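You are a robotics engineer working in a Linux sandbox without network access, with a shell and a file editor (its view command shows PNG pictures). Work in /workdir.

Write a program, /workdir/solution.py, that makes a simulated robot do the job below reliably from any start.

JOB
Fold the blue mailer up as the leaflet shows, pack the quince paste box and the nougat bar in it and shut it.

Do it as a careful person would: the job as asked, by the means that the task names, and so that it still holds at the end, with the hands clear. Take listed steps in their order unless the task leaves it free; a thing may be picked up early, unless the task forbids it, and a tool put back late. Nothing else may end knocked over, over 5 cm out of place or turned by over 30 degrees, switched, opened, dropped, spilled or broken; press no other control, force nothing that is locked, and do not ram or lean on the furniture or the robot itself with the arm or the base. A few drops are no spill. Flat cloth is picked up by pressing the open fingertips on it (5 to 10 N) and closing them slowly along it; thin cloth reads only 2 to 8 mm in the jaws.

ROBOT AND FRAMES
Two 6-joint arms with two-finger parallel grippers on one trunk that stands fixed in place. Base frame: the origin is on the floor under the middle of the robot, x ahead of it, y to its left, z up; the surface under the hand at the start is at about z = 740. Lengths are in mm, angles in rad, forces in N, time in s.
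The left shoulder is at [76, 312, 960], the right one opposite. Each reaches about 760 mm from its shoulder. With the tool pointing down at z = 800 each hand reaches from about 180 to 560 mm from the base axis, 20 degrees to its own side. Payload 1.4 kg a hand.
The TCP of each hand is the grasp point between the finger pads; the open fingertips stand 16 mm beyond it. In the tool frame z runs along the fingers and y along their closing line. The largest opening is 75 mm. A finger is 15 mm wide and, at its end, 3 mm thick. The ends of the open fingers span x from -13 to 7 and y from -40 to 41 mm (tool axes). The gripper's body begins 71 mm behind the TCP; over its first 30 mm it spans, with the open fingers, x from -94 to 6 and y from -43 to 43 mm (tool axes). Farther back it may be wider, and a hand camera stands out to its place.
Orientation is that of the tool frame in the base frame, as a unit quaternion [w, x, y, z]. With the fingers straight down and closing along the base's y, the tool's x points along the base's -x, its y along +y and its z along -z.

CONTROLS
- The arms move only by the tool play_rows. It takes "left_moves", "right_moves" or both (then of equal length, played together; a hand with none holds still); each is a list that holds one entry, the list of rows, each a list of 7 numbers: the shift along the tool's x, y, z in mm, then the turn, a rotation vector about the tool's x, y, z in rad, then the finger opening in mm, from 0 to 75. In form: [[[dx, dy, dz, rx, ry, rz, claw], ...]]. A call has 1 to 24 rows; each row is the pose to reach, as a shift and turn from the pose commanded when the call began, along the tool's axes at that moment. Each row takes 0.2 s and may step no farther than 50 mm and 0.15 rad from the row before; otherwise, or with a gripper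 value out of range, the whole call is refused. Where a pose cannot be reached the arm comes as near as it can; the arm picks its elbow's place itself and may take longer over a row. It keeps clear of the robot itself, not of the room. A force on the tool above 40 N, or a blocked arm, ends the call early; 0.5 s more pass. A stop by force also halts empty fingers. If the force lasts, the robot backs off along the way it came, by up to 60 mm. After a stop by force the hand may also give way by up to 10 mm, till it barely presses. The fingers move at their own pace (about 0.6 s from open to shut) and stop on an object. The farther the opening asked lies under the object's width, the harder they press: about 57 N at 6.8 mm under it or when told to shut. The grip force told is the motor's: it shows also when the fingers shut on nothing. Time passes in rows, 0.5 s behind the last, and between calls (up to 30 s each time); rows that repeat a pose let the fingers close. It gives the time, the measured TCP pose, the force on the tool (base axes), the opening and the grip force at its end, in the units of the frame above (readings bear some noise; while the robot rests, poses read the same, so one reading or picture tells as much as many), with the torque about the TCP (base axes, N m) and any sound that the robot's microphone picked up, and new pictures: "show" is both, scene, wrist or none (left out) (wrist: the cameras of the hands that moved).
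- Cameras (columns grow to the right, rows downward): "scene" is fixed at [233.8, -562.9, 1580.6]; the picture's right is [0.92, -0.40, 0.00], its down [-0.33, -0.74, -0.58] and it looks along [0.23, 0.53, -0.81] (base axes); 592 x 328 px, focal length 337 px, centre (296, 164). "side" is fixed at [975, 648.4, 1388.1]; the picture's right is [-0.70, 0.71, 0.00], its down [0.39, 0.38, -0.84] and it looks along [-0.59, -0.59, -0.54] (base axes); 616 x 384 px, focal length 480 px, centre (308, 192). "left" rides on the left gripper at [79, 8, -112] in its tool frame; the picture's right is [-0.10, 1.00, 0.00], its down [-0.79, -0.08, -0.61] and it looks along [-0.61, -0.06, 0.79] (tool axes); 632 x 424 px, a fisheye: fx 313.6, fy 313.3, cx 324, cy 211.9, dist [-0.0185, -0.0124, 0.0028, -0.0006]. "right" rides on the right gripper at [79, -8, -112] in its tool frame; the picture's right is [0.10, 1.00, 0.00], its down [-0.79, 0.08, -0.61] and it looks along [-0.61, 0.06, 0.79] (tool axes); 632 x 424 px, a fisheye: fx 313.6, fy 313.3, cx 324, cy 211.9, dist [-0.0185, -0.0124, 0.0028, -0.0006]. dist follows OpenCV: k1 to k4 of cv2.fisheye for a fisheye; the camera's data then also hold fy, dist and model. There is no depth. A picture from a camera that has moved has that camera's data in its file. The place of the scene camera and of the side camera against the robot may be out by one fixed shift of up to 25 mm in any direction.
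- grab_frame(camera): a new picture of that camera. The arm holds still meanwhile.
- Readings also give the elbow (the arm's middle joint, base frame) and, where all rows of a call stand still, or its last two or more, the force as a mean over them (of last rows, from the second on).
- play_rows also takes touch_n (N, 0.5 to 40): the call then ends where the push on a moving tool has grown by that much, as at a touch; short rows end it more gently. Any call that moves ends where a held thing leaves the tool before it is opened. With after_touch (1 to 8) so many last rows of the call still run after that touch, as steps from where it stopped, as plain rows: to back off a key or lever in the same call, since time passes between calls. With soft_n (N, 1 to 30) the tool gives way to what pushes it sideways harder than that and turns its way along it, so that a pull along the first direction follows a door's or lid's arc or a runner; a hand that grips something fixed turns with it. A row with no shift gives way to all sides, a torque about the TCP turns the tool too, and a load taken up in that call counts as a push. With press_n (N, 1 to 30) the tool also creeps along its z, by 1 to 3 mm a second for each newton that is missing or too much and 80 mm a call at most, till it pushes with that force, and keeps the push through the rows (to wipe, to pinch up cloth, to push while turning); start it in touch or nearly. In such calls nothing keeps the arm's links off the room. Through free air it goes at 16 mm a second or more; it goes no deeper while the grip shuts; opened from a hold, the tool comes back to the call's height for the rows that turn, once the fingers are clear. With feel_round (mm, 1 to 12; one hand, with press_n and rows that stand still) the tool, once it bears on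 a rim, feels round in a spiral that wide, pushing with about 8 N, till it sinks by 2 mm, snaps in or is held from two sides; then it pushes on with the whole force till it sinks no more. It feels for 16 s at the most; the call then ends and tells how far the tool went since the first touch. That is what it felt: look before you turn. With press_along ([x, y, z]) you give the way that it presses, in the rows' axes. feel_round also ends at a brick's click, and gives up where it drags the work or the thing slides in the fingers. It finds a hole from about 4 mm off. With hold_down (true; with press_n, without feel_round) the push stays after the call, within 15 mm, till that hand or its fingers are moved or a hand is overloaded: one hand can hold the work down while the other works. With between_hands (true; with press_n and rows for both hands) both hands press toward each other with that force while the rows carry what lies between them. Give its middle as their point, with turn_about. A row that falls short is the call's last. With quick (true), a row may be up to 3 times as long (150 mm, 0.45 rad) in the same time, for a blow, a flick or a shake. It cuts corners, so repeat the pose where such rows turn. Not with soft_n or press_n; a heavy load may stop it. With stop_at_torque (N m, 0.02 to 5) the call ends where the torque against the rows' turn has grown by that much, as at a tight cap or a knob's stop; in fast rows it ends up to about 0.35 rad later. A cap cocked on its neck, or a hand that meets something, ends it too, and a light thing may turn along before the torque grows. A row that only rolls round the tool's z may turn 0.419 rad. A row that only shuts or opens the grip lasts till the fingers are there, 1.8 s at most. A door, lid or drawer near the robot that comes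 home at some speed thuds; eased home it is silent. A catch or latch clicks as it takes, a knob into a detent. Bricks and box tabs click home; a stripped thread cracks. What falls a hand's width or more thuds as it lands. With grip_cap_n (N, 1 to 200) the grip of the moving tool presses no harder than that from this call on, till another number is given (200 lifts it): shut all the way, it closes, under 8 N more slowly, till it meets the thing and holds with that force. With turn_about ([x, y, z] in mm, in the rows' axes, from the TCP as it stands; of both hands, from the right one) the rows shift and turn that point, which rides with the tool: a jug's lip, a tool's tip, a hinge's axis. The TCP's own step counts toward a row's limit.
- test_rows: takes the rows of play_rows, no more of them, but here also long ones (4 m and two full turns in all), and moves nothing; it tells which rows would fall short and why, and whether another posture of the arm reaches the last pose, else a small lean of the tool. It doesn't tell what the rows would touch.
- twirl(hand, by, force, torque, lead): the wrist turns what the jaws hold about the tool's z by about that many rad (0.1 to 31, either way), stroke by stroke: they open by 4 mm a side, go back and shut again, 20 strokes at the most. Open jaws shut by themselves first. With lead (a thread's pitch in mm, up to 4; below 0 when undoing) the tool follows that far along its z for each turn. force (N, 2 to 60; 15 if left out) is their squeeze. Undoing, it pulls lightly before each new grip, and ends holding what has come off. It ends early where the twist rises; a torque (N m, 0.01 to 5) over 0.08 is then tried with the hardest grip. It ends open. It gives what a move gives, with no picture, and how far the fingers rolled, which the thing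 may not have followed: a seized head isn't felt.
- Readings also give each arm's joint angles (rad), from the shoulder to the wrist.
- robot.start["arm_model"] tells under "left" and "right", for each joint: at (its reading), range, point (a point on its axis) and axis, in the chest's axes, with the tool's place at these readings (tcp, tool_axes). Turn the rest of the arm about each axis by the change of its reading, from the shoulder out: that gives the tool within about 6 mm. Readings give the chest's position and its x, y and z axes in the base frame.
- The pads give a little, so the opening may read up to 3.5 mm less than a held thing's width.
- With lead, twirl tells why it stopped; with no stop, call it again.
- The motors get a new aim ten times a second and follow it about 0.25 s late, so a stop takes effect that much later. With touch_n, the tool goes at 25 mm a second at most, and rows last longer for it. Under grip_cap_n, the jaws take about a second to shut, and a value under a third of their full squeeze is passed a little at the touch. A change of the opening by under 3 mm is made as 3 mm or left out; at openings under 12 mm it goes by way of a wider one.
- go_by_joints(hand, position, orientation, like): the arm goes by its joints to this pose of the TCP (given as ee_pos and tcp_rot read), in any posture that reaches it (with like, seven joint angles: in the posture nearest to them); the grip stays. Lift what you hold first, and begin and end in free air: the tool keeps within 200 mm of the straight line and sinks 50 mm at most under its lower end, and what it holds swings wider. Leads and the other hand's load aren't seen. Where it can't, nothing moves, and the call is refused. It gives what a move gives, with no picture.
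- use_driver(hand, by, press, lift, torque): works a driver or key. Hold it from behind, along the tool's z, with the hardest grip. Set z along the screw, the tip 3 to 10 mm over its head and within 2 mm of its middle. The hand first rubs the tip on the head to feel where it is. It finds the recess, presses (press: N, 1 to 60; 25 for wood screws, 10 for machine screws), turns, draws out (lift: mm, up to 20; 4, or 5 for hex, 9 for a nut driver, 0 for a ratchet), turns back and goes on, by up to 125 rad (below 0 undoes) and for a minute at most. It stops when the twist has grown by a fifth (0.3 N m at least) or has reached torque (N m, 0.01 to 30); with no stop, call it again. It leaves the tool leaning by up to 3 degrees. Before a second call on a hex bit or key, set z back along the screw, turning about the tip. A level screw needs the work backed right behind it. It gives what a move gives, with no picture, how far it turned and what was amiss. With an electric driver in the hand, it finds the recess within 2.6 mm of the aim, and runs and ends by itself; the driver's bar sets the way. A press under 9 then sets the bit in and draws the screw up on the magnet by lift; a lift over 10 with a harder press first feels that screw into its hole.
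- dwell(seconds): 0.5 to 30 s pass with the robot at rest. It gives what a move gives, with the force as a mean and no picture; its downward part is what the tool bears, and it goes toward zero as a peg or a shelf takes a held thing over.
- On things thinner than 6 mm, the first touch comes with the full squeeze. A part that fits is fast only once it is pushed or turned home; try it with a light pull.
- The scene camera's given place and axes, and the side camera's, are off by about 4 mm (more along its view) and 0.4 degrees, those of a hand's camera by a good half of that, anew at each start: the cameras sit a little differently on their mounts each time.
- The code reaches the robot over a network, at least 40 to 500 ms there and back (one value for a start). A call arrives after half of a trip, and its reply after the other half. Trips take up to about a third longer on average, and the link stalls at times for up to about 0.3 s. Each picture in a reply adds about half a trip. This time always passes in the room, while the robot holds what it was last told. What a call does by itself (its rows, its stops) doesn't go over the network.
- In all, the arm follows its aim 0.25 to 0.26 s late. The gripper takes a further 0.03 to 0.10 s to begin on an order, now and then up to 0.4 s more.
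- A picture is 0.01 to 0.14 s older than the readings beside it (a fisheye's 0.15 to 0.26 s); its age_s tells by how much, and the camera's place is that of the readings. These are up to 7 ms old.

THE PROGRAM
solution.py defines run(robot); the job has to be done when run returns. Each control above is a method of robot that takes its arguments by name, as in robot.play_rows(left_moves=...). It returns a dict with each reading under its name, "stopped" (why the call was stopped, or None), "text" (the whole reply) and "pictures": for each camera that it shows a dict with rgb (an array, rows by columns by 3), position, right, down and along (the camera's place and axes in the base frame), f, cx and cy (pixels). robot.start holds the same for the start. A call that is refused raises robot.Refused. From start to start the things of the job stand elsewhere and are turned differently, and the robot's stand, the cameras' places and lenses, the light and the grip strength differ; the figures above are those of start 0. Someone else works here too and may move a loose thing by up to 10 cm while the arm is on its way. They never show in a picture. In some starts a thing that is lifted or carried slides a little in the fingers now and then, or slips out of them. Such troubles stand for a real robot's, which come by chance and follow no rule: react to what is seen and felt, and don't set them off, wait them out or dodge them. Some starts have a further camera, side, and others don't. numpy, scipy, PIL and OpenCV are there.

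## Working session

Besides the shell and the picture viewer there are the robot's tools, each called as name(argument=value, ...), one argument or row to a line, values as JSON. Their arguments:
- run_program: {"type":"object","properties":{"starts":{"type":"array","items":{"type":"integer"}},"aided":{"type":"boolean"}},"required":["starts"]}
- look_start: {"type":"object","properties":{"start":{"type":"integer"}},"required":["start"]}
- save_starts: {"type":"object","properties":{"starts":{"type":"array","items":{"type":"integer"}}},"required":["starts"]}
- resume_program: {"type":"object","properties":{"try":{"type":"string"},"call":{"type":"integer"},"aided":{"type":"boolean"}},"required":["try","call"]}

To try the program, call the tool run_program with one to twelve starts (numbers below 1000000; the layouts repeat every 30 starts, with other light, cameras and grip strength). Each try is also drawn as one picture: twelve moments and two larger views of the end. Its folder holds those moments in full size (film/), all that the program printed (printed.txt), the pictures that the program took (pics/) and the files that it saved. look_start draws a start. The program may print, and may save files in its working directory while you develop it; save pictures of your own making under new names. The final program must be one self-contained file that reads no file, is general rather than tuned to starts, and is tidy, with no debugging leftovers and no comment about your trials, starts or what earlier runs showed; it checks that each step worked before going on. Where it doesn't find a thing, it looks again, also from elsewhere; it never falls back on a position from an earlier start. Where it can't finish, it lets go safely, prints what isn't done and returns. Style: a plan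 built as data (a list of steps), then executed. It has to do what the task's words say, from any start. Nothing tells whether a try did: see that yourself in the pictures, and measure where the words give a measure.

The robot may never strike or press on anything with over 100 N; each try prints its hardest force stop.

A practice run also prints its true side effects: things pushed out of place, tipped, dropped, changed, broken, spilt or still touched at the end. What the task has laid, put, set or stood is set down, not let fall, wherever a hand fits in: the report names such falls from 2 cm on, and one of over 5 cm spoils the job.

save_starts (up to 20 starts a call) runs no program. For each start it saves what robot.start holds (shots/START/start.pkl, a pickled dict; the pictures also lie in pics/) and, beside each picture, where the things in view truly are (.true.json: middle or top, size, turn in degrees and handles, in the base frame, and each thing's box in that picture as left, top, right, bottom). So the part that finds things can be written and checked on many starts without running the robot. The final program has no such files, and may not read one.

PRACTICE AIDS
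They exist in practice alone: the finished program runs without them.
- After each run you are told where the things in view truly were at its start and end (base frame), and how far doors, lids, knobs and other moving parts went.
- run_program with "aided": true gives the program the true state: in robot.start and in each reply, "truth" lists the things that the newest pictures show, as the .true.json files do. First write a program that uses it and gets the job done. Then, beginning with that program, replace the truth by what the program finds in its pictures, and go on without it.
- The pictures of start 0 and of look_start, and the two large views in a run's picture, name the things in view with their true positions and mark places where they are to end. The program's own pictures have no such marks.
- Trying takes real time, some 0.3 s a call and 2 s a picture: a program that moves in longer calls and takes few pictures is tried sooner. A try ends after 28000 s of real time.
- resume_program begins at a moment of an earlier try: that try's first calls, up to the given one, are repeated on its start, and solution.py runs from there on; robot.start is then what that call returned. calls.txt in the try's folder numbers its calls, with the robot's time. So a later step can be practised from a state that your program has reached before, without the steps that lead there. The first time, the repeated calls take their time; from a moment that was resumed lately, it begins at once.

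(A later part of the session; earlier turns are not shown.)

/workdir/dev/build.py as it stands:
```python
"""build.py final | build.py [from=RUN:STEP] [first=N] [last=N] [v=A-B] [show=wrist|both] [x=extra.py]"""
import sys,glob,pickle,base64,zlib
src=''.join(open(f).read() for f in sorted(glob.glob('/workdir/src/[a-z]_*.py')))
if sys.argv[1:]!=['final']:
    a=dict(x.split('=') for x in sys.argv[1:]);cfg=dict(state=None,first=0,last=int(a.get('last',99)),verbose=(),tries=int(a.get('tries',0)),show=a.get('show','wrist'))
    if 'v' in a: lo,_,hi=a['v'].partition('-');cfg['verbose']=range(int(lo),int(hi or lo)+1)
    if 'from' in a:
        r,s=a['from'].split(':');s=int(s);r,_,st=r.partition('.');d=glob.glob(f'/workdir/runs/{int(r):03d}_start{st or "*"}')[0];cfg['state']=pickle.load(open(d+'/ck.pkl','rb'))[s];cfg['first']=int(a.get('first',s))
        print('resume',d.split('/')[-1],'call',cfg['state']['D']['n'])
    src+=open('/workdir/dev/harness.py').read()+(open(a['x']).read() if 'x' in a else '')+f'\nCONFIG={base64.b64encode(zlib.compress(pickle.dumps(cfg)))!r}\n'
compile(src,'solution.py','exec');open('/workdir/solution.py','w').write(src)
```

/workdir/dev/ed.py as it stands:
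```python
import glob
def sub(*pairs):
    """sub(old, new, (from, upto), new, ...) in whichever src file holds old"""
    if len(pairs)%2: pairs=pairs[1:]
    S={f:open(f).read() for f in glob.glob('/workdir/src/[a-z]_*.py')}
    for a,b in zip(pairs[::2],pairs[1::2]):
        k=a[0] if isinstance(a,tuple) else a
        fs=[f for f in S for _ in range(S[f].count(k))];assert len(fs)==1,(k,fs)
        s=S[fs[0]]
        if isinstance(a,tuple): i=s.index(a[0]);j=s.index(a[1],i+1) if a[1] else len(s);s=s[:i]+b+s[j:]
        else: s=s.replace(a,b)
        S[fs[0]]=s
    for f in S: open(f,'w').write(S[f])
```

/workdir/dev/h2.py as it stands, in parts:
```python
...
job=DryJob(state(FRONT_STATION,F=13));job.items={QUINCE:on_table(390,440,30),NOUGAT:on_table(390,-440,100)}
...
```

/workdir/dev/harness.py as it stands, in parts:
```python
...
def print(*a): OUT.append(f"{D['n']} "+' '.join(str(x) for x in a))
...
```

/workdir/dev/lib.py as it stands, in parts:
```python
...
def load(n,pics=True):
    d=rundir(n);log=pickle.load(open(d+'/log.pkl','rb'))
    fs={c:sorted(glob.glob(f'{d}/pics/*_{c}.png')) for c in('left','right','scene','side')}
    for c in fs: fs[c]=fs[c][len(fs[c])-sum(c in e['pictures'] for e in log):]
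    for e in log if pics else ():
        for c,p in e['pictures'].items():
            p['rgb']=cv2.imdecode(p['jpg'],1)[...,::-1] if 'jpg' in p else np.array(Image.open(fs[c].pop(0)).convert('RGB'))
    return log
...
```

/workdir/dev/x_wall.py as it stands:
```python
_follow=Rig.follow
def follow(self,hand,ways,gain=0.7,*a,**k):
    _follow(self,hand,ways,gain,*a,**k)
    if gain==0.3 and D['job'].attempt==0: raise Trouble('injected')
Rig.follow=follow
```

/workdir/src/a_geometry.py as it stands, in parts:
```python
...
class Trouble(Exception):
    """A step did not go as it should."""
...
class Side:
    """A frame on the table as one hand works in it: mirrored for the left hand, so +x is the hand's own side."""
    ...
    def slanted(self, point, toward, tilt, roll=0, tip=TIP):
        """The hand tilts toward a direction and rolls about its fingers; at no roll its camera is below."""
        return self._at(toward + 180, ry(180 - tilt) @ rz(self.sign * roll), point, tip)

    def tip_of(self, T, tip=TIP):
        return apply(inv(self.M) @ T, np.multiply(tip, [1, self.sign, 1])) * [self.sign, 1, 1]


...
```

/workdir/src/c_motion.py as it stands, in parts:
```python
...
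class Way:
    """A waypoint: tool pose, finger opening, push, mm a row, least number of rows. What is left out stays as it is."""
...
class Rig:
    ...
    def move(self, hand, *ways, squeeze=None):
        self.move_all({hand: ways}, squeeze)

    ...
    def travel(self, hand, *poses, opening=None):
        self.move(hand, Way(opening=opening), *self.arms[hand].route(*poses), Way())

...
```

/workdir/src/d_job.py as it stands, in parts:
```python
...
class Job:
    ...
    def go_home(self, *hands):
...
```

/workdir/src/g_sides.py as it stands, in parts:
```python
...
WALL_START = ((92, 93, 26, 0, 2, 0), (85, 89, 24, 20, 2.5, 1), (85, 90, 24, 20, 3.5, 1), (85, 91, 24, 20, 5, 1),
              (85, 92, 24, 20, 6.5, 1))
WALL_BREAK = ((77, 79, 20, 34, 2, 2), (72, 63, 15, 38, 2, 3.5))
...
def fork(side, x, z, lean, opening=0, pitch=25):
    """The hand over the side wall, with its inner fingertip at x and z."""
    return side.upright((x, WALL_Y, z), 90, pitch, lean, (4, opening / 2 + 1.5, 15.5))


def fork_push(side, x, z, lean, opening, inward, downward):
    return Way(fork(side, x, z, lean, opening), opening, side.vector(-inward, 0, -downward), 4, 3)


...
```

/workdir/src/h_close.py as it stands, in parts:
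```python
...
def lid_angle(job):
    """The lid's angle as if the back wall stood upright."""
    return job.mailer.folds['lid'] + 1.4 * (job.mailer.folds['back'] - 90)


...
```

```bash
cd /workdir/dev; cat ../runs/067_start115/out.txt | cut -c1-130 | head -70; ls ../runs/067_start115 ../runs/067_start115/film; cat sh.py | head -40
```

```text
536 r(48,-59,35) e(2,0,0) F(1,0,4) o2 | (410,-9,-91) 
546 l(95,-4,26) e(1,-1,-1) F(-1,1,0) o8 | (402,1,-90) 
550 l(94,-3,27) e(0,-1,0) F(-1,2,6) o8 |  
554 l(96,-5,26) e(5,-3,-2) F(-1,0,-2) o8 | (402,6,-90)  tilt3
555 r(260,-10,65) e(1,-2,-4) F(-1,0,1) o0 |   tilt3
556 r(217,-12,3) e(3,-2,-3) F(4,2,-1) o0 |   tilt3
557 l(93,-6,26) e(4,-1,-1) F(3,-1,13) o9 | (405,7,-90) rI3 rT3 rO5
558 r(104,-11,94) e(-2,-1,0) F(3,-2,1) o0 |  rO85
559 r(96,-11,93) e(-2,0,0) F(3,-2,1) o0 |  L7 rO90
560 r(108,-10,87) e(7,1,2) F(5,-3,5) o20 |  rT5
561 r(113,-7,74) e(13,4,0) F(7,-1,6) o33 |  rI0 rT7 rbe92
562 r(115,-7,67) e(16,6,8) F(16,-5,15) o37 | (406,10,-89) rfe97 rbe97
563 r(119,-8,52) e(22,7,4) F(10,-2,12) o38 | (407,13,-88) lT82 rI8 rT9 rfe93 rbe93
564 r(118,-10,50) e(24,5,11) F(11,-4,15) o36 |  rI11 rT13 rfe97 rbe97
565 r(119,-7,48) e(25,8,18) F(12,-3,18) o32 |  rI6 rT25 rfe104 rbe104
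566 r(122,-5,40) e(28,10,24) F(14,-4,27) o32 |  rI2 rT30 rfe109 rbe109
566 fold the right wall up and lock it: injected
567 r(128,-4,43) e(7,1,3) F(2,0,6) o33 |  rI5 rT28 rfe102 rbe102
568 r(113,-35,98) e(-1,-1,1) F(0,1,-1) o33 |  rT17 rfe93 rO88 rbe90
569 r(185,-37,127) e(1,-1,0) F(-3,2,-1) o33 |  rI1 rT13 rO51
579 look (0,-1,0) rI21/1 rT-2/13
585 l(91,-6,27) e(3,0,0) F(3,-2,5) o9 | (406,7,-89) 
589 l(94,-4,28) e(3,2,1) F(3,0,12) o9 |  
593 l(97,-5,26) e(6,-2,-2) F(-2,1,0) o9 | (403,6,-90)  tilt3
594 r(258,-2,66) e(2,-1,-3) F(0,-1,0) o0 |   tilt3
595 r(206,-5,4) e(-2,-3,-3) F(0,2,-1) o0 |   tilt3
596 l(93,-4,28) e(-3,1,1) F(0,-3,14) o9 | (403,-1,-90) 
597 r(96,-3,94) e(1,-1,0) F(3,-2,1) o0 |  rI-1 rO89
598 r(94,-2,92) e(8,0,-2) F(6,-1,3) o0 |  rT10
599 r(105,-2,87) e(13,4,2) F(10,-3,8) o20 | (406,3,-90) rI-4
600 r(105,-2,88) e(11,5,1) F(11,-2,4) o19 |  
601 r(104,-1,88) e(10,5,1) F(11,1,2) o19 |  rbe92
602 r(104,-2,88) e(9,5,0) F(14,3,1) o19 |  
602 fold the right wall up and lock it: the inner wall does not bend
603 r(108,-1,88) e(4,1,0) F(1,0,1) o20 |  rbe90
604 r(124,-29,145) e(-1,2,2) F(-2,2,-1) o20 |  rI1 rT12
609 l(92,-47,79) e(-1,-1,1) F(-2,2,-1) o33 |  lI96
611 l(257,-54,256) e(1,0,-4) F(-1,-1,0) o0 |  rO50
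620 l(96,-5,24) e(2,0,-3) F(1,-1,1) o9 | (407,6,-89) 
621 l(94,-3,27) e(0,2,1) F(0,-1,12) o9 |  
625 l(97,-4,26) e(6,-2,-2) F(-1,1,-1) o9 | (404,10,-89)  tilt2
626 r(261,-3,66) e(1,0,-3) F(-1,0,1) o0 |   tilt3
627 r(211,-5,5) e(-2,-3,-2) F(1,1,0) o0 |   tilt3
628 l(93,-4,26) e(-3,-1,0) F(1,-2,12) o9 | (405,4,-90) 
629 r(98,-4,94) e(-1,-1,0) F(1,-2,0) o0 |  rO87
630 r(96,-4,93) e(4,-1,-1) F(5,-3,3) o0 |  rI-2 rT10 rO90
631 r(105,-3,88) e(9,4,2) F(9,-3,6) o20 | (407,7,-89) 
632 r(105,-2,88) e(8,4,2) F(10,-1,7) o20 |  
633 r(105,-2,89) e(8,5,1) F(11,1,4) o19 |  
634 r(105,-2,89) e(7,5,0) F(12,2,2) o19 |  
635 r(110,-3,77) e(8,7,3) F(14,-1,12) o33 | (409,14,-88) lT84 rI-8 rT14 rbe93
636 r(108,-1,63) e(7,10,4) F(14,-2,15) o38 |  rI0 rT80 rfe107 rbe108
637 r(111,-1,65) e(14,10,16) F(10,-5,15) o38 |  
638 r(106,-1,64) e(13,9,24) F(10,-6,22) o36 |  L5 rT97
639 r(104,-2,60) e(11,8,31) F(10,-10,29) o32 |  
640   ! stopped the force on t
640 fold the right wall up and lock it: the move ended early: stopped in row 3 (right hand): the force on the tool passed its limi
641 r(107,0,69) e(-1,0,1) F(2,-2,6) o33 |  rT93 rfe96 rbe96
642 r(100,-33,116) e(-3,-1,-8) F(0,1,0) o33 |  L7 rT62 rfe93 rO67
643 r(172,-35,147) e(-1,-1,-8) F(-2,1,-1) o33 |  rT54
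644 r(270,-68,256) e(-1,2,-4) F(0,0,0) o0 |  rbe90
649 l(250,-48,256) e(2,3,-4) F(-1,-1,0) o0 |  rO52
653 [14] fold_side FAILED  
653 t=1218 real=415
../runs/067_start115:
calls.txt
ck.pkl
film
film.png
log.pkl
out.txt
pics
printed.txt
solution.py

../runs/067_start115/film:
00_0s.png
01_39s.png
02_82s.png
03_122s.png
04_186s.png
05_257s.png
06_421s.png
07_584s.png
08_765s.png
09_897s.png
10_1050s.png
11_1219s.png
# sh.py run cols scale [cam[:from-to,..]]... [crop=l,t,r,b] [o=belief|true]
from lib import *
a=sys.argv[1:];L={e['n']:e for e in load(a[0])};ims=[];crop=None;ov=None
for sp in a[3:]:
    if sp.startswith('crop='): crop=list(map(int,sp[5:].split(','))) if sp[5:] else None;continue
    if sp.startswith('o='): ov=sp[2:];continue
    cs,_,r=sp.partition(':');idx=[]
    for part in (r or '0-9999').split(','):
        lo,_,hi=part.partition('-');idx+=[i for i in L if int(lo)<=i<=int(hi or lo)]
    for i in idx:
        for c,p in L[i]['pictures'].items():
            if c==cs or (cs=='w' and c in HANDS):
                e=L[i];v=View(p,e['cam'].get(c,camera_pose(p)))
                m=None if not ov else Mailer(*e['belief'][1:]) if ov[0]=='b' else Mailer(on_table(*e['true'][0])).folded(e['true'][1])
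                im=overlay(v,m)
                if crop: im=im[crop[1]:crop[3],crop[0]:crop[2]]
                k=float(a[2]);im=cv2.resize(im,None,fx=k,fy=k,interpolation=cv2.INTER_CUBIC if k>1 else cv2.INTER_AREA)
                cv2.putText(im,f'{i}{c[:2]}',(2,14),0,.5,(255,0,0),2);ims.append(im)
tile(ims,int(a[1]));print(len(ims))
```

```bash
cd /workdir; cat src/h_close.py; cat dev/lib.py
```

```text
# ---------------------------------------------------------------- packing

def pack(job, item):
    """Lay an item in the mailer, on top of what is in it."""
    rig, hand = job.rig, nearer_hand(job.find_item(item))
    floor = CARD + sum(other.size[2] for other in job.packed)
    inside = gap(job.mailer.M, job.items[item])[0] < 60
    bring(job, OTHER[hand], (470, 15 * SIGN[hand], -90 - 42 * SIGN[hand]))

    def over(x, y, z):
        return job.side(hand).upright((x, y, z + 4), 180, pitch, -5)

    pitch = 20
    if not inside:
        pitch = pick(job, item, hand, (15, 20, 25))[1]
        carry_item(job, item, hand, raised(job.arms[hand].goal, 15), over(280, 70, 30), over(220, -15, 35))
        job.look()
        carry_item(job, item, hand, over(180, -15, 85), over(60, -12, 85), over(5, 6, 85))
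        if job.look() > 4:
            carry_item(job, item, hand, over(5, 6, 85))
        put_down(job, hand, over(5, 6, floor + 1))
    else:
        del job.items[item]
        rig.travel(hand, over(130, -20, 110), over(5, 0, 90), opening=OPEN)
    score = search_item(rig.view(hand), item, spot(job.mailer.M), 40, 2, TABLE + floor)[0]
    rig.move(hand, over(130, -25, 110))
    job.go_home(hand)
    if score < 0.4:
        raise Trouble(f'the {item.name} is not seen in the mailer')
    job.packed.append(item)


# ---------------------------------------------------------------- the lid

LID_STATION = (458, 22, -47)

# The wing's angle, the way the hand tilts, its opening and its push.
WING_PATH = ((25, -27, 0, 0), (50, -53, 0, 0), (75, -78, 0, 0), (95, -70, 40, 2.5), (125, -60, 40, 2.5),
             (150, -55, 40, 2.5), (158, -55, 40, 2.5))

# The lid's angle, the flap's angle, the hand's lean, its opening, and its push toward the lid's crease and forward.
FLAP_PATH = ((-5, 50, 55, 0, 2), (-8, 75, 72, 0, 3), (-12, 100, 90, 0, 4))
BEND_PATH = ((0, 75, 77, 0, 6), (8, 64, 73, 0, 7, 1), (16, 58, 74, 0, 7, 2), (25, 55, 79, 0, 7, 2), (34, 52, 84, 0, 6, 1))
LID_PATH = ((20, 58, 22, 70, 2), (25, 68, 19, 70, 2.5), (31, 78, 16, 70, 3.5), (38, 86, 13, 70, 4.5, 0.5),
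            (45, 92, 10, 70, 5, 0.5))
TUCK_PATH = ((45, 97, 10, 47, 5), (45, 105, 13, 42, 6), (46, 116, 20, 37, 6), (52, 116, 26, 37, 6), (58, 116, 32, 37, 6),
             (63, 116, 37, 37, 6), (68, 116, 42, 37, 6))

# The lid's angle, the hand's lean, its opening, and its push toward the back wall and downward.
SHUT_PATH = ((64, 40, 42, 2, 5), (70, 33, 42, 2, 5), (75, 22, 42, 1.5, 5), (77, 8, 42, 1, 5), (78, 3, 70, 0, 4),
             (84, 3, 70, 0, 5), (90, 3, 70, 0, 6), (90, 3, 70, 0, 12))


def fold_wing(job, hand):
    """Turn a wing forward in a pinch, then push it on with one finger, so far that it springs back to square."""
    hold_for(job, hand)
    rig, name = job.rig, f'{hand} wing'
    side = Side(hand, job.mailer.M @ panel_poses(job.mailer.folds)['lid'] @ inv(panel_poses({'back': 90})['lid']))

    def on(angle, toward, opening=0, newtons=0.0, reach=32):
        point = (87 + reach * cos(angle), 59 - reach * sin(angle), 128)
        push = -newtons * side.vector(sin(angle), cos(angle), 0)
        return Way(side.slanted(point, toward, 55, 0, (1, -opening / 2, 15.5)), opening, push, 8, 3)

    def round_to(angle):
        return [on(a, -0.8 * max(a, 0), reach=110 - 0.35 * a).T for a in np.linspace(min(angle, 0), angle, 3)]

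    now = min(job.mailer.folds[name], 85)
    job.unsure = {name: (-20, 120)}
    rig.travel(hand, round_to(now)[0], opening=50)
    rig.move(hand, *round_to(now), Way(on(now, -np.clip(now, 0, 75)).T, pace=10), Way(), squeeze=FULL_GRIP)
    rig.move(hand, Way(opening=0, rows=6), squeeze=25)
    check_pinch(job, hand, 'the wing')
    rig.follow(hand, [on(*stage) for stage in WING_PATH if stage[0] > now], 0.5)
    rig.wait(10)
    job.mailer.folds[name] = 88
    rig.move(hand, on(120, -60, 40), on(85, -65, 50), on(85, -65, 50, reach=76))
    rig.move(hand, *round_to(85)[1::-1])
    job.go_home(hand)


def back_up(job):
    """Stand the left fingertips behind the back wall."""
    if job.holds['left'] != 'back':
        if lid_angle(job) < 10:
            bring(job, 'left', LID_STATION)
        side = job.side('left')
        job.rig.travel('left', side.slanted((180, 60, 90), 10, 40, 45), opening=0)
        job.rig.move('left', side.slanted((130, 110, 45), 35, 55, 90), side.slanted((12, 95, 30), 40, 58, 90),
                     Way(side.slanted((10, 68, 28), 40, 58, 90), pace=5), Way())
        job.holds['left'] = 'back'


def lid_angle(job):
    """The lid's angle as if the back wall stood upright."""
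    return job.mailer.folds['lid'] + 1.4 * (job.mailer.folds['back'] - 90)


def on_flap(job, finger, lid, flap, lean, opening, inward=0.0, forward=0.0):
    """The right hand's upper (1) or lower (-1) fingertip on the flap's outer face."""
    side, point = job.side('right'), apply(panel_poses({'back': 90, 'lid': lid, 'flap': flap})['flap'], (0, 271.4, 0))
    T = side.upright(point, 0, -15 if finger > 0 else -10, lean, (1, finger * max(opening, CARD) / 2, 15.5))
    return Way(T, opening, side.vector(*rx(lid) @ (0, -forward, -inward)), 7, 3)


def fold_flap(job):
    """Turn the flap forward in a pinch, then draw the lid forward by it till its crease gives."""
    back_up(job)
    rig, hand, folds = job.rig, 'right', job.mailer.folds
    lid, now = lid_angle(job), folds['flap']
    T = on_flap(job, 1, lid, now, np.clip(lid + now, 35, 80), 0).T
    job.unsure = {'lid': (-10, 40), 'flap': (-10, 100)}
    rig.travel(hand, drawn_back(T, 70), opening=60)
    rig.move(hand, Way(T, pace=10), Way())
    rig.move(hand, on_flap(job, 1, lid - 3, max(20, now), np.clip(lid + now, 35, 80), 0), Way(rows=4), squeeze=FULL_GRIP)
    check_pinch(job, hand, 'the flap')
    for stage in FLAP_PATH:
        if stage[1] > now:
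            rig.move(hand, on_flap(job, 1, *stage), Way())
    rig.wait(8)
    folds.update(lid=15, flap=54)
    rig.follow(hand, [on_flap(job, 1, *stage) for stage in BEND_PATH], 0.5, limit=30)
    job.arms[hand].bias = np.zeros(6)
    rig.move(hand, on_flap(job, 1, 20, 54, 74, 0), on_flap(job, 1, 17, 54, 71, 50))
    let_go(job, hand)


def shut_lid(job):
    """With one finger on the flap and one on the lid, lead the flap in behind the front wall and press the lid down."""
    back_up(job)
    rig, hand, side = job.rig, 'right', job.side('right')

    def on_lid(lid, lean, opening, backward, downward):
        point = apply(panel_poses({'back': 90, 'lid': lid})['lid'], (0, 206, 0))
        return Way(side.upright(point, 0, -10, lean, (1, opening / 2, 15.5)), opening, side.vector(0, backward, -downward), 6)

    now = lid_angle(job)
    touch = on_flap(job, -1, now, job.mailer.folds['flap'], np.interp(now, (8, 45), (27, 10)), 70)
    job.unsure = {'lid': (-10, 95), 'flap': (40, 130)}
    rig.travel(hand, side.upright((0, -70, 240), 0, -10, 35), opening=70)
    rig.move(hand, raised(touch.T, 30), touch, Way())
    rig.follow(hand, [on_flap(job, -1, *stage) for stage in LID_PATH + TUCK_PATH if stage[0] >= min(now, 45)], 0.6, 3, 25)
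    job.arms[hand].bias = np.zeros(6)
    rig.follow(hand, [on_lid(*stage) for stage in SHUT_PATH], limit=25)
    job.mailer.folds.update(lid=90, flap=89)
    for each in ('right', 'left'):
        let_go(job, each)


import sys,glob,json,pickle,os,time
from PIL import Image
for _f in sorted(glob.glob('/workdir/src/[a-z]_*.py')): exec(compile(open(_f).read(),_f,'exec'))
np.set_printoptions(precision=1,suppress=True,linewidth=170)
TP=json.load(open('/workdir/dev/true_pose.json'))
def truepose(s): x,y,a=TP[s%30];return on_table(x,y,np.degrees(a))
def rundir(n):
    r,_,st=str(n).partition('.');return glob.glob(f'/workdir/runs/{int(r):03d}_start{st or "*"}')[0]
def load(n,pics=True):
    d=rundir(n);log=pickle.load(open(d+'/log.pkl','rb'))
    fs={c:sorted(glob.glob(f'{d}/pics/*_{c}.png')) for c in('left','right','scene','side')}
    for c in fs: fs[c]=fs[c][len(fs[c])-sum(c in e['pictures'] for e in log):]
    for e in log if pics else ():
        for c,p in e['pictures'].items():
            p['rgb']=cv2.imdecode(p['jpg'],1)[...,::-1] if 'jpg' in p else np.array(Image.open(fs[c].pop(0)).convert('RGB'))
    return log
def tile(ims,cols,scale=1,out='/workdir/dev/m.png'):
    h=max(i.shape[0] for i in ims);w=max(i.shape[1] for i in ims)
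    W=np.zeros((h*((len(ims)+cols-1)//cols),w*cols,3),np.uint8)
    for i,im in enumerate(ims): W[i//cols*h:i//cols*h+im.shape[0],i%cols*w:i%cols*w+im.shape[1]]=im
    if scale!=1: W=cv2.resize(W,None,fx=scale,fy=scale,interpolation=cv2.INTER_AREA if scale<1 else cv2.INTER_CUBIC)
    Image.fromarray(W).save(out)
LONG={'F':'front','B':'back','L':'lid','T':'flap'}
for _s in HANDS: LONG.update({_s[0]+k:_s+' '+v for k,v in dict(fe='front ear',be='back ear',O='outer wall',T='wall top',I='inner wall',W='wing').items()})
SHORT={v:k for k,v in LONG.items()}
def overlay(v,m,tag='',reach=3):
    im=((v.rgb/255.)**.8*255).astype(np.uint8).copy()
    if m is not None:
        fr=m.frames()
        for p in expected_edges(v,fr)[2]: cv2.circle(im,tuple(np.round(p).astype(int).tolist()),1,(255,0,0),-1)
        e=find_edges(v,fr,reach)
        for p in e.pixel-e.offset[:,None]*e.normal: cv2.circle(im,tuple(np.round(p).astype(int).tolist()),1,(0,255,0),-1)
    if v.dist is not None: im=im[::-1,::-1].copy()
    cv2.putText(im,tag,(2,16),0,.6,(255,0,0),2);return im
if os.path.exists('/workdir/dev/m.png'): os.remove('/workdir/dev/m.png')
```

```bash
cd /workdir/dev; cat > t1.py <<'E'
from lib import *
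for d in sorted(glob.glob('/workdir/runs/06[256]_*')):
    ck=pickle.load(open(d+'/ck.pkl','rb'))
    o=[]
    for s in (9,13,14,15,19):
        if s in ck:
            a=ck[s]['D']['ang'];b=ck[s]['job']['mailer'][2]
            o.append(f"{s}: B{a['back']:.0f}/{b['back']:.0f} L{a['lid']:.0f}/{b['lid']:.0f}")
    print(d[-12:],*o,sep='  ')
E
python3 t1.py; cat h2.py
```

```text
/062_start66  9: B87/87 L6/6  13: B68/70 L6/4  14: B88/89 L6/6  15: B88/89 L6/6  19: B89/89 L2/4
/062_start68  9: B87/87 L7/8  13: B65/67 L6/4  14: B88/89 L7/6  15: B88/89 L6/6  19: B89/89 L2/4
/062_start69  9: B87/87 L7/8  13: B76/77 L7/6  14: B88/89 L7/6  15: B88/89 L6/6  19: B89/89 L2/4
/062_start70  9: B87/86 L4/5  13: B67/69 L3/1  14: B88/89 L5/4  15: B89/89 L5/5  19: B89/89 L1/2
/062_start71  9: B86/87 L9/8  13: B74/74 L8/8  14: B88/89 L8/7  15: B88/89 L7/8  19: B89/89 L3/5
/062_start74  9: B87/87 L6/7  13: B75/77 L7/5  14: B88/89 L7/6  15: B89/89 L6/6  19: B89/89 L3/4
/062_start76
/062_start77  9: B86/87 L1/0  13: B64/67 L1/-2  14: B88/89 L1/0  15: B88/89 L1/2  19: B89/89 L-1/0
/065_start78  9: B87/87 L4/5
/065_start79  9: B87/87 L1/1  13: B68/69 L1/-1  14: B88/89 L1/0  15: B88/89 L1/1  19: B89/89 L-1/1
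/065_start80  9: B86/86 L1/2  13: B74/75 L-0/-0  14: B88/89 L1/0  15: B88/89 L1/1  19: B89/89 L-1/-0
/065_start82  9: B86/86 L1/2  13: B69/70 L1/-1  14: B88/89 L1/0  15: B88/89 L1/1  19: B89/89 L-1/1
/065_start84  9: B87/87 L7/7  13: B67/67 L7/7  14: B88/89 L7/7  15: B89/89 L6/6  19: B89/89 L4/6
/065_start85  9: B87/87 L8/8  13: B73/75 L8/5  14: B88/89 L8/7  15: B88/89 L7/7  19: B89/89 L4/5
/065_start86  9: B87/87 L0/1  13: B73/75 L1/-1  14: B88/89 L1/-0  15: B88/89 L1/0  19: B89/89 L-1/0
/065_start87  9: B86/87 L1/1  13: B68/70 L1/-2  14: B88/89 L1/0  15: B88/89 L1/0  19: B89/89 L-1/1
066_start102  9: B86/86 L1/1  13: B66/68 L1/-1  14: B88/89 L1/0  15: B88/89 L1/0  19: B89/89 L-1/1
066_start115  9: B86/86 L10/9  13: B68/69 L8/7  14: B88/89 L8/8  15: B88/89 L7/7
066_start117  9: B86/87 L0/1  13: B68/68 L1/2  14: B88/89 L1/0  15: B88/89 L1/1  19: B89/89 L-1/0
/066_start78  9: B86/87 L1/1  13: B66/66 L1/1  14: B88/89 L1/0  15: B88/89 L1/1  19: B89/89 L-1/1
/066_start88  9: B86/86 L1/3  13: B64/64 L1/1  14: B88/89 L1/1  15: B88/89 L1/1  19: B89/89 L-1/0
/066_start89  9: B87/87 L9/9  13: B71/72 L8/6  14: B88/89 L8/7  15: B88/89 L6/6  19: B89/89 L5/6
/066_start91  9: B86/86 L4/5  13: B66/69 L4/0  14: B88/89 L5/4  15: B88/89 L5/4  19: B89/89 L1/2
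/066_start92  9: B87/88 L6/6  13: B69/70 L6/4  14: B88/89 L6/5  15: B88/89 L6/6  19: B89/89 L2/3
/066_start94  9: B85/86 L1/2  13: B74/74 L1/1  14: B88/89 L1/0  15: B88/89 L1/1  19: B89/89 L-1/-0
/066_start95  9: B87/87 L6/7  13: B66/67 L6/5  14: B88/89 L6/6  15: B88/89 L6/7  19: B89/89 L2/3
from dry import *
import lib,io,contextlib
lib.search_item=lambda *a:(1,None)
lib.still_held=lambda *a:None
job=DryJob(state(FRONT_STATION,F=13));job.items={QUINCE:on_table(390,440,30),NOUGAT:on_table(390,-440,100)}
def _pick(job,item,hand,ps):
    P=job.items[item];w=best_grasp(item,hand,P,ps)[1];T=Side(hand,P).upright((0,0,4),*w);job.loads[hand]=[T];job.rig.travel(hand,raised(T,12),opening=item.size[1]);return w[:2]
lib.pick=_pick
for i,s in list(enumerate(PLAN))[6:]:
    print('==',i)
    if i==9: job.mailer.folds['right wing']=-5
    if i==15: job.mailer.folds['lid']=6
    if i==7: job.mailer.folds['front']=30
    if i==13: job.mailer.folds['back']=72
    o=io.StringIO()
    with contextlib.redirect_stdout(o): s.action(job,*s.arguments)
    for l in o.getvalue().splitlines():
        if 'ROOM' in l or 'APART' in l or 'approach' in l or str(i) in sys.argv[1:] and 'carry' not in l and 'hold_' not in l: print(l[:150 if str(i) in sys.argv[1:] or 'approach' in l else 50])
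    if i==13: job.mailer.folds['back']=85
pickle.dump({k:(h,(m.M,m.folds)) for k,(h,m) in job.rig.shots.items()},open('shots.pkl','wb'))
```

```bash
cd /workdir/dev; sed -n '/^def fold_side/,$p' ../src_066/g_sides.py; grep -n "^WALL_BREAK" -A1 ../src_066/g_sides.py; cat > t1.py <<'E'
from lib import *
for d in sorted(glob.glob('/workdir/runs/06[567]_*')):
    L=pickle.load(open(d+'/log.pkl','rb'))
    for i,e in enumerate(L):
        if e.get('rows') and e['rows'][-1][2]==34 and L[i-1].get('rows') and L[i-1]['rows'][-1][2]==20:
            h=e['rows'][-1][0];o=[]
            for f in L[i-1:i+6]:
                if 'left_opening' not in f: continue
                s=Side(h,f['belief'][1]);p=s.tip_of(f['T'][h],(4,f[h+'_opening']/2+1.5,15.5))
                o.append(f"{p[0]:.0f},{p[2]:.0f}:T{f['true'][1][h+' wall top']:.0f}I{f['true'][1][h+' inner wall']:.0f}")
            print(d[-3:],h[0],*o)
E
python3 t1.py | cut -c1-125
```

```text
def fold_side(job, hand):
    """Raise a side wall, roll its inner wall over the ears, and press its tabs home."""
    hold_for(job, hand)
    if job.mailer.folds['back'] < 80:
        right_back_wall(job, hand)
    rig, side, y = job.rig, job.side(hand), -10

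    def fork(x, z, lean, opening=0, pitch=25):
        return side.upright((x, y, z), 90, pitch, lean, (4, opening / 2 + 1.5, 15.5))

    def named(folds):
        return {f'{hand} {name}': angle for name, angle in folds.items()}

    job.unsure = {name: (0, 100) for name in named(WALL_SPRUNG)}
    level = tilt(job, OTHER[hand], 4)
    rig.travel(hand, fork(255, 70, 54, 0, 15), opening=0)
    rig.move(hand, fork(248, 25, 54, 0, 15), Way(fork(240, 9, 54, 0, 15), pace=4), fork(208, 7, 54, 0, 15), Way(),
             squeeze=FULL_GRIP)
    rig.move(OTHER[hand], level, Way(push=down(10)))
    rig.move(hand, *(Way(fork(98.3 + r * cos(a), CARD / 2 + r * sin(a), lean, 0, np.interp(a, (0, 60), (15, 25))),
                         push=0.7 * side.vector(-sin(a), 0, cos(a)), pace=8) for a, r, lean in WALL_LIFT))
    job.mailer.folds.update(named(WALL_SPRUNG))
    for path, gain in ((WALL_BREAK, 0.7), (WALL_ROLL, 0.3)):
        rig.follow(hand, [Way(fork(x, z, lean, opening), opening, side.vector(-inward, 0, -downward), 4, 3)
                          for x, z, lean, opening, inward, downward in path], gain)
        job.arms[hand].bias = np.zeros(6)
    rig.heard = ''
    rig.move(hand, Way(on_side_wall(side, y, 17, 25), 9, FREE, rows=5), Way(opening=0, rows=3))
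    for newtons in (8, 16, 22, 28):
        if rig.heard.count('click') < 2:
            rig.press(hand, down(newtons), squeeze=14)
    if 'click' in rig.heard:
        job.unsure = {}
        job.mailer.folds.update(named(WALL_HOME), front=89, back=89)
        job.locked |= {'back', *named(WALL_HOME)}
    let_go(job, hand)


19:WALL_BREAK = ((92, 93, 26, 0, 2, 0), (85, 89, 24, 20, 2.5, 1), (77, 79, 20, 34, 2, 2), (72, 63, 15, 38, 2, 3.5))
20-WALL_ROLL = ((67, 51, 10, 38, 1.5, 3), (65, 40, 5, 36, 1, 3), (66, 28, 0, 34, 0, 2), (66, 15, 0, 34, 0, 1))
t79 l 90,92:T17I12 75,82:T48I13 71,64:T91I11 62,55:T99I14 63,44:T99I31 65,30:T99I46 69,16:T99I58
t79 r 93,91:T11I9 78,83:T41I12 72,65:T87I11 65,54:T100I13 63,43:T100I29 66,30:T100I46 71,15:T99I59
t80 l 91,91:T17I12 76,83:T47I13 70,64:T87I11 64,55:T96I15 66,42:T98I35 67,29:T99I46 70,16:T99I56
t80 r 91,90:T13I10 77,84:T39I12 70,64:T86I11 63,54:T99I12 63,45:T100I27 65,30:T100I46 70,15:T99I58
t82 l 88,93:T18I12 74,83:T46I13 73,62:T94I11 62,55:T99I12 64,43:T99I31 67,30:T99I47 69,16:T99I58
t82 r 88,94:T15I12 73,83:T47I13 74,62:T95I11 61,54:T99I13 63,45:T100I30 66,28:T99I50 70,16:T99I59
t84 l 85,92:T20I12 72,83:T47I13 67,63:T88I11 60,53:T98I15 62,44:T99I30 68,27:T99I53 68,16:T99I58
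t84 r 93,91:T12I10 78,82:T44I12 72,65:T85I10 66,55:T100I13 64,44:T100I29 66,31:T100I46 71,16:T99I58
t85 l 85,92:T19I12 71,83:T47I13 68,62:T95I11 59,54:T99I14 61,44:T100I31 62,29:T99I46 64,15:T99I57
t85 r 98,91:T5I2 93,79:T16I7 67,63:T93I8 64,55:T100I14 62,44:T100I29 65,30:T100I46 70,16:T99I60
t86 l 87,91:T25I12 74,83:T50I13 71,62:T94I11 64,54:T99I14 66,42:T99I33 67,28:T99I48 68,15:T99I55
t86 r 89,90:T14I11 74,84:T40I12 67,64:T85I11 60,54:T99I12 61,44:T100I28 62,29:T100I44 66,16:T99I55
t87 l 88,92:T19I12 72,83:T48I13 69,64:T88I11 62,54:T99I13 64,42:T100I32 67,29:T99I48 68,16:T99I56
t87 r 91,90:T12I10 76,84:T40I12 70,63:T88I11 62,55:T99I12 63,44:T100I29 65,29:T99I48 69,16:T99I57
102 l 94,90:T12I10 78,85:T40I12 71,64:T88I10 63,56:T96I15 64,43:T99I32 66,30:T99I46 71,15:T99I60
102 r 93,90:T11I8 77,82:T42I12 71,66:T84I10 62,55:T99I12 62,44:T100I30 65,31:T99I46 71,15:T99I60
115 l 86,92:T23I12 72,82:T51I13 72,62:T94I11 62,54:T99I14 64,44:T100I31 65,28:T98I49 66,16:T98I56
115 r 94,90:T5I3 92,79:T7I0 92,71:T8I-1 92,58:T9I8 92,52:T13I11 94,48:T18I12 97,38:T31I2
115 r 83,91:T34I11 73,84:T48I12 71,75:T64I11 69,72:T70I9 55,47:T99I24 60,27:T99I49 64,11:T99I59
117 l 86,90:T25I12 72,81:T53I13 67,64:T88I11 62,54:T98I15 65,42:T99I34 66,28:T99I48 67,14:T99I55
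117 r 94,90:T13I10 79,83:T42I12 72,65:T83I10 65,56:T99I12 65,43:T100I31 66,29:T99I46 70,17:T99I57
t78 l 89,93:T23I12 74,80:T58I12 71,63:T95I10 63,55:T98I17 66,42:T99I37 66,29:T99I48 67,16:T99I56
t78 r 89,93:T19I12 73,81:T49I13 73,62:T94I11 66,57:T88I27 66,42:T99I34 67,28:T98I49 70,14:T98I58
t88 l 91,91:T13I10 77,85:T40I12 69,65:T84I11 63,55:T96I15 63,44:T98I31 65,30:T99I47 70,16:T98I60
t88 r 89,93:T16I12 73,82:T48I13 69,63:T92I10 61,54:T99I14 63,43:T100I32 64,29:T99I46 68,16:T99I57
t89 l 85,94:T18I12 70,83:T47I13 71,63:T92I12 61,57:T93I14 62,42:T99I32 65,29:T99I48 68,14:T99I58
t89 r 97,90:T5I3 82,81:T38I11 74,65:T90I10 64,56:T100I13 63,44:T100I30 65,30:T100I47 69,16:T99I60
t91 l 85,93:T20I12 75,84:T43I13 71,61:T95I10 62,54:T98I15 63,42:T98I34 65,29:T98I49 68,16:T98I58
t91 r 92,90:T12I9 76,82:T42I12 69,66:T81I11 62,53:T99I12 63,44:T100I28 65,30:T100I46 69,16:T99I58
t92 l 93,92:T14I11 79,81:T46I12 73,63:T91I10 65,54:T99I14 66,44:T100I30 67,30:T99I47 71,16:T99I57
t92 r 88,94:T17I12 73,82:T47I13 75,62:T94I11 63,54:T99I12 64,43:T100I29 67,30:T100I46 69,15:T99I57
t94 l 86,93:T17I12 72,84:T43I13 70,62:T92I12 60,57:T90I17 62,42:T99I32 64,30:T99I46 67,15:T99I57
t94 r 93,90:T13I10 78,84:T43I12 72,65:T87I10 62,55:T99I13 64,44:T100I32 65,30:T99I47 72,16:T99I60
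t95 l 88,94:T18I12 74,83:T46I13 73,63:T94I11 62,53:T99I13 64,43:T100I31 65,30:T99I45 68,16:T99I56
t95 r 92,89:T13I10 78,83:T41I12 70,66:T84I11 63,54:T99I13 64,44:T100I29 65,30:T100I45 69,17:T99I57
115 r 97,91:T5I3 95,78:T7I0 93,71:T7I0 94,53:T9I8 94,49:T13I11 96,45:T25I6 100,37:T30I2
115 r 98,92:T11I-4 91,82:T14I-8 85,67:T80I0 87,66:T82I0 84,63:T97I-0 84,58:T98I-1 88,65:T96I-0
```

```bash
cd /workdir/dev; cat > t2.py <<'E'
from ed import sub
sub(("WALL_START = ((92","WALL_ROLL ="),"WALL_BREAK = ((92, 93, 26, 0, 2, 0), (85, 89, 24, 20, 2.5, 1), (77, 79, 20, 34, 2, 2), (72, 63, 15, 38, 2, 3.5))\n",
("def right_back_wall","def fork("),'''def push_wing(job, hand, start, end, clear):
    """Push the lid by its wing from one y to another with the shut fingers, and ease off to a third."""
    def at(x, y):
        return job.side(hand).slanted((x, y, 125), 0, 50)

    job.rig.travel(hand, at(180, start), opening=0)
    job.rig.move(hand, at(122, start), Way(at(122, end), pace=8), Way(rows=10), Way(at(122, clear), pace=4),
                 Way(at(180, clear), pace=25))
    job.go_home(hand)


def right_back_wall(job, hand):
    """Push the back wall forward again, after the ears have pressed it back."""
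    push_wing(job, hand, 140, 48, 93)
    job.mailer.folds['back'] = 83


def right_lid(job, hand):
    """Push the lid back, out of the way of a side wall's edge."""
    push_wing(job, hand, 15, 68, 35)
    job.mailer.folds['lid'] = 0


''',
("    for index, stage in enumerate(WALL_START):","def raise_curled_side"),'''    rig.follow(hand, [fork_push(side, *stage) for stage in WALL_BREAK])
    if side.tip_of(arm.T, (4, arm.opening / 2 + 1.5, 15.5))[0] > 82:
        raise Trouble('the inner wall does not bend')


''',
'''    rig, arm, side = job.rig, job.arms[hand], job.side(hand)

    def named''','''    if lid_angle(job) > 2:
        right_lid(job, hand)
    rig, arm, side = job.rig, job.arms[hand], job.side(hand)

    def named''')
E
python3 t2.py; sed -n 15,24p ../src/g_sides.py; python3 h2.py 14 | tail -50; python3 build.py from=66.115:14 last=14 v=14 show=none x=x_wall.py
```

```text
# The direction of the fingertip from the outer wall's crease, its distance from it, and the hand's lean.
WALL_LIFT = ((8, 108, 54), (20, 104, 54), (33, 100, 52), (45, 97, 50), (58, 95, 44), (70, 93, 38), (82, 92, 32), (89, 92, 28))

# The inner fingertip's x and z, the hand's lean, its opening, and its push inward and downward.
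WALL_BREAK = ((92, 93, 26, 0, 2, 0), (85, 89, 24, 20, 2.5, 1), (77, 79, 20, 34, 2, 2), (72, 63, 15, 38, 2, 3.5))
WALL_ROLL = ((67, 51, 10, 38, 1.5, 3), (65, 40, 5, 36, 1, 3), (66, 28, 0, 34, 0, 2), (66, 15, 0, 34, 0, 1))


def hold_for(job, hand):
== 10
95 fold_ear:57  APART50 of2
96 fold_ear:57  APART41 of2
97 fold_ear:57  APART41 of1
98 fold_ear:60  APART41 r:rfe/fin-24@3 of8
== 11
== 12
135 fold_ear:57  APART50 of2
136 fold_ear:57  APART41 l:lW/w411@1 of2
137 fold_ear:57  APART41 l:lW/w411@0 of1
138 fold_ear:60  APART41 l:lfe/fin-24@3 l:lW/w411@
== 13
158 fold_side:137  APART46 l:lfe/fin6@2 l:lbe/fin8
159 fold_side:137  APART46 l:lfe/fin6@3 l:lbe/fin7
160 fold_side:139  APART50 l:base/tip11@0 l:lfe/fi
== 14
166 let_go:25   r:F/tip-31@0 of5
167 let_go:28   r:F/tip11@0 of9
173 tilt:96   l:F/fin10@0 l:lfe/fin-9@6 l:lbe/fin9@5 l:lO/tip-31@0 l:lT/fin-3@6 l:lI/fin-30@4 of8
175 raise_flat_side:101   r:rI/tip-18@16 of17
176 raise_flat_side:103   l:F/fin10@1 l:lfe/fin1@0 l:lbe/fin9@0 l:lO/tip-31@1 l:lT/fin-1@0 l:lI/tip-30@0 of6
177 raise_flat_side:104   r:rI/tip4@0 of22
182 fold_side:137   r:rI/fin-30@2 r:rfe/tip11@2 of3
183 fold_side:137   r:rfe/tip7@2 r:rI/fin-30@2 r:rbe/tip12@2 of3
184 fold_side:137   r:rfe/fin6@2 r:rbe/fin8@2 r:rI/fin-30@1 r:rO/tip9@2 of3
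185 fold_side:137   r:rfe/fin6@3 r:rbe/fin7@3 r:rO/tip1@3 r:rI/fin-30@0 r:base/tip10@3 of4
186 fold_side:139   r:base/tip11@0 r:rfe/fin-16@5 r:rbe/fin-1@0 r:rO/tip4@4 r:rI/fin-30@1 of8
187 fold_side:142   r:rfe/fin-16@0 r:rbe/fin-1@0 r:rO/tip7@0 r:rI/fin-29@0 of5
188 let_go:25   r:L/fin6@0 r:rfe/fin-16@0 r:rbe/fin-2@0 r:rO/fin-31@0 r:rT/fin-3@0 r:rI/fin-30@0 r:rW/fin6@0 of5
189 let_go:28   r:L/fin6@0 r:rfe/fin-16@0 r:rbe/fin-2@0 r:rO/tip-31@3 r:rT/fin-3@0 r:rI/fin-30@0 r:rW/fin6@0 of9
190 let_go:30   r:rO/tip10@0 r:rT/tip7@0 r:rI/tip9@0 of8
== 15
202 let_go:30 ROOM(3, 'r', 6)  of8
203 let_go:31 ROOM(5, 'r', 0)  of13
== 16
217 let_go:30 ROOM(3, 'l', 6)  of8
218 let_go:31 ROOM(5, 'l', 0)  of13
== 17
237 fold_wing:74  APART50 of4
238 fold_wing:74  APART44 of3
239 fold_wing:74  APART43 l:T/fin3@2 l:L/fin10@2 o
240 fold_wing:74  APART42 l:L/fin6@2 l:T/fin-4@2 o
241 fold_wing:77  APART43 l:L/tip11@0 l:T/fin5@0 l
== 18
259 fold_wing:74  APART44 of3
260 fold_wing:74  APART43 r:T/fin3@2 r:L/fin10@2 o
261 fold_wing:74  APART42 r:L/fin6@2 r:T/fin-4@2 o
262 fold_wing:77  APART44 r:L/tip11@0 r:T/fin5@0 r
== 19
== 20
resume 066_start115 call 535
```

resume_program(
  try="066_start115",
  call=535,
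  aided=true,
)

```text
start 115: the program ran to its end; ended at 1172 s after 87 calls; force stops 0; side effects: pk box left side is still touched; pk box left inner is still touched; picture: runs/068_start115/film.png
truly, at the start (base frame, mm): blue mailer middle [297.0, 87.0, 741.0], turned -68.0 degrees; quince paste box middle [282.0, 394.0, 749.0], turned 164.0 degrees; blue mailer inside top [301.0, 88.0, 743.0], turned -68.0 degrees; nougat bar middle [528.0, -174.0, 748.0], turned -73.0 degrees; blue mailer left wall top middle [235.0, 240.0, 741.0], turned to 0.0 degrees (shut 90.0, open 0.0); blue mailer left inner wall middle [222.0, 271.0, 741.0], turned to 0.0 degrees (shut 90.0, open 0.0); blue mailer left back ear middle [334.0, 233.0, 741.0], turned to 0.0 degrees (shut 90.0, open 0.0); blue mailer left outer wall middle [248.0, 207.0, 741.0], turned to -0.0 degrees (shut 90.0, open 0.0); blue mailer left lid wing middle [422.0, 257.0, 741.0], turned to 0.0 degrees (shut 90.0, open 0.0); blue mailer left front ear middle [169.0, 165.0, 741.0], turned to -0.0 degrees (shut 90.0, open 0.0); blue mailer back wall middle [381.0, 121.0, 741.0], turned to -0.0 degrees (shut 90.0, open 0.0); blue mailer lid middle [463.0, 155.0, 741.0], turned to -0.0 degrees (shut 90.0, open 0.0); blue mailer front wall middle [214.0, 53.0, 741.0], turned to 0.0 degrees (shut 90.0, open 0.0); blue mailer tuck flap middle [542.0, 187.0, 741.0], turned to -0.0 degrees (shut 90.0, open 0.0); blue mailer right back ear middle [426.0, 8.0, 741.0], turned to 0.0 degrees (shut 90.0, open 0.0); blue mailer right lid wing middle [506.0, 53.0, 741.0], turned to 0.0 degrees (shut 90.0, open 0.0)
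truly, at the end (base frame, mm): blue mailer middle [407.0, 17.0, 741.0], turned -87.0 degrees; quince paste box middle [378.0, 449.0, 749.0], turned 152.0 degrees; blue mailer inside top [411.0, 17.0, 743.0], turned -87.0 degrees; nougat bar middle [402.0, -431.0, 748.0], turned -88.0 degrees; blue mailer left inner wall middle [403.0, 109.0, 774.0], turned to 98.1 degrees (shut 90.0, open 0.0); blue mailer left outer wall middle [403.0, 115.0, 773.0], turned to 90.4 degrees (shut 90.0, open 0.0); blue mailer left front ear middle [370.0, 110.0, 772.0], turned to 89.9 degrees (shut 90.0, open 0.0); blue mailer left wall top middle [403.0, 111.0, 805.0], turned to 82.4 degrees (shut 90.0, open 0.0); blue mailer front wall middle [348.0, 14.0, 773.0], turned to 89.3 degrees (shut 90.0, open 0.0); blue mailer left lid wing middle [458.0, 130.0, 862.0], turned to 1.3 degrees (shut 90.0, open 0.0); blue mailer back wall middle [467.0, 20.0, 773.0], turned to 88.7 degrees (shut 90.0, open 0.0); blue mailer lid middle [464.0, 20.0, 862.0], turned to 5.5 degrees (shut 90.0, open 0.0); blue mailer right inner wall middle [412.0, -74.0, 775.0], turned to 98.8 degrees (shut 90.0, open 0.0); blue mailer right front ear middle [379.0, -79.0, 772.0], turned to 89.5 degrees (shut 90.0, open 0.0); blue mailer right wall top middle [412.0, -78.0, 805.0], turned to 80.5 degrees (shut 90.0, open 0.0); blue mailer right outer wall middle [412.0, -81.0, 773.0], turned to 89.6 degrees (shut 90.0, open 0.0)
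truly, parts that move: blue mailer left wall top turns from 90 (shut) to 0 (open) degrees: 0 at the start, 0 to 82.4 on the way, 82.4 at the end; blue mailer left inner wall turns from 90 (shut) to 0 (open) degrees: 0 at the start, 0 to 99.5 on the way, 98.1 at the end; blue mailer left back ear turns from 90 (shut) to 0 (open) degrees: 0 at the start, 0 to 89.5 on the way, 89.5 at the end; blue mailer left outer wall turns from 90 (shut) to 0 (open) degrees: -0 at the start, -0 to 90.4 on the way, 90.4 at the end; blue mailer left lid wing turns from 90 (shut) to 0 (open) degrees: 0 at the start, 0 to 1.3 on the way, 1.3 at the end; blue mailer left front ear turns from 90 (shut) to 0 (open) degrees: -0 at the start, -0 to 89.9 on the way, 89.9 at the end; blue mailer back wall turns from 90 (shut) to 0 (open) degrees: -0 at the start, -0 to 88.7 on the way, 88.7 at the end; blue mailer lid turns from 90 (shut) to 0 (open) degrees: -0 at the start, -0 to 8.5 on the way, 5.5 at the end
```

```bash
cd /workdir/dev; cat ../runs/068_start115/out.txt | cut -c1-110
```

```text
536 r(48,-59,35) e(2,0,0) F(0,-1,4) o2 | (410,-9,-91) 
545 l(96,-4,24) e(3,1,-3) F(1,-1,1) o9 | (410,-6,-91) 
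546 l(96,-4,26) e(2,0,-1) F(0,0,1) o9 | (402,2,-90) 
550 l(95,-3,27) e(3,1,0) F(0,2,6) o9 |  
556 r(183,37,123) e(4,1,-2) F(-1,-1,-0) o0 |  L6 rW-8
559 l(97,-4,25) e(5,-2,-2) F(-2,1,-1) o9 | (402,5,-90)  tilt3
560 r(256,-9,65) e(0,-3,-4) F(-1,-1,0) o0 |   tilt3
561 r(216,-10,3) e(4,-2,-3) F(2,2,-1) o0 |   tilt3
562 l(93,-5,26) e(4,0,-1) F(5,-2,11) o9 | (405,7,-90) rI3 rT3 rO6
563 r(102,-10,94) e(-3,0,0) F(2,-2,0) o0 |  rT5 rO87
564 r(95,-10,93) e(-1,-1,-1) F(2,-1,0) o0 |  rO90
565 r(96,-9,88) e(-3,0,2) F(3,-3,4) o20 |  rI12 rT20
566 r(89,-9,78) e(-8,1,4) F(1,-3,4) o34 |  rT45
567 r(90,-8,58) e(-5,1,-1) F(0,-1,3) o38 |  rT94 rO85
568 r(83,-7,54) e(-7,2,5) F(3,-1,6) o38 |  rI24 rT89
569 r(81,-8,41) e(-6,1,2) F(1,-2,4) o35 |  rI34 rT98 rO89
570 r(82,-7,30) e(-5,2,0) F(0,-2,3) o34 |  rI48 rfe91
571 r(85,-8,16) e(-2,1,0) F(-1,0,3) o34 |  rI58
571 fold the right wall up and lock it: injected
573 r(86,-33,75) e(1,2,0) F(-1,2,0) o35 |  rI33 rT69 rO72
574 r(156,-34,106) e(1,1,1) F(-1,2,-1) o35 |  rI29 rT57 rO50
584 look (0,-2,0) rI53/29 rT36/57
589 l(96,-5,24) e(2,0,-3) F(0,-1,0) o9 |  lT82
590 l(92,-7,25) e(4,-2,-2) F(3,-1,4) o9 |  
594 l(93,-5,26) e(3,1,-1) F(2,-1,10) o9 | (406,5,-90) 
605 r(86,-2,56) e(-5,2,2) F(1,-2,2) o40 |  rI36 rT78 rO81
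606 r(83,-3,49) e(-4,2,1) F(1,0,3) o37 |  rI48 rO85
607 r(81,-5,38) e(-4,0,-1) F(2,-1,2) o36 |  rT91 rO88
608 r(82,-5,29) e(-2,0,0) F(0,0,2) o32 |  rI51 rT98
609 r(83,-4,17) e(-1,1,1) F(-1,0,3) o32 |  rI57
610 r(96,-2,19) e(0,3,1) F(-2,3,0) o8 |  rI110 rT70 rO90
611 r(94,-2,19) e(-2,0,0) F(-1,1,6) o9 |  
612 r(93,-1,20) e(-2,1,1) F(-2,2,14) o9 |  
613 r(92,-1,20) e(0,0,0) F(-2,2,17) o9 |  rI105 rT75
614   ! heard click, click
614 r(92,-3,18) e(0,-2,-2) F(-2,1,22) o9 |  rI100 rT80
622 [14] fold_side   
622 END
622 t=1171 real=378
```

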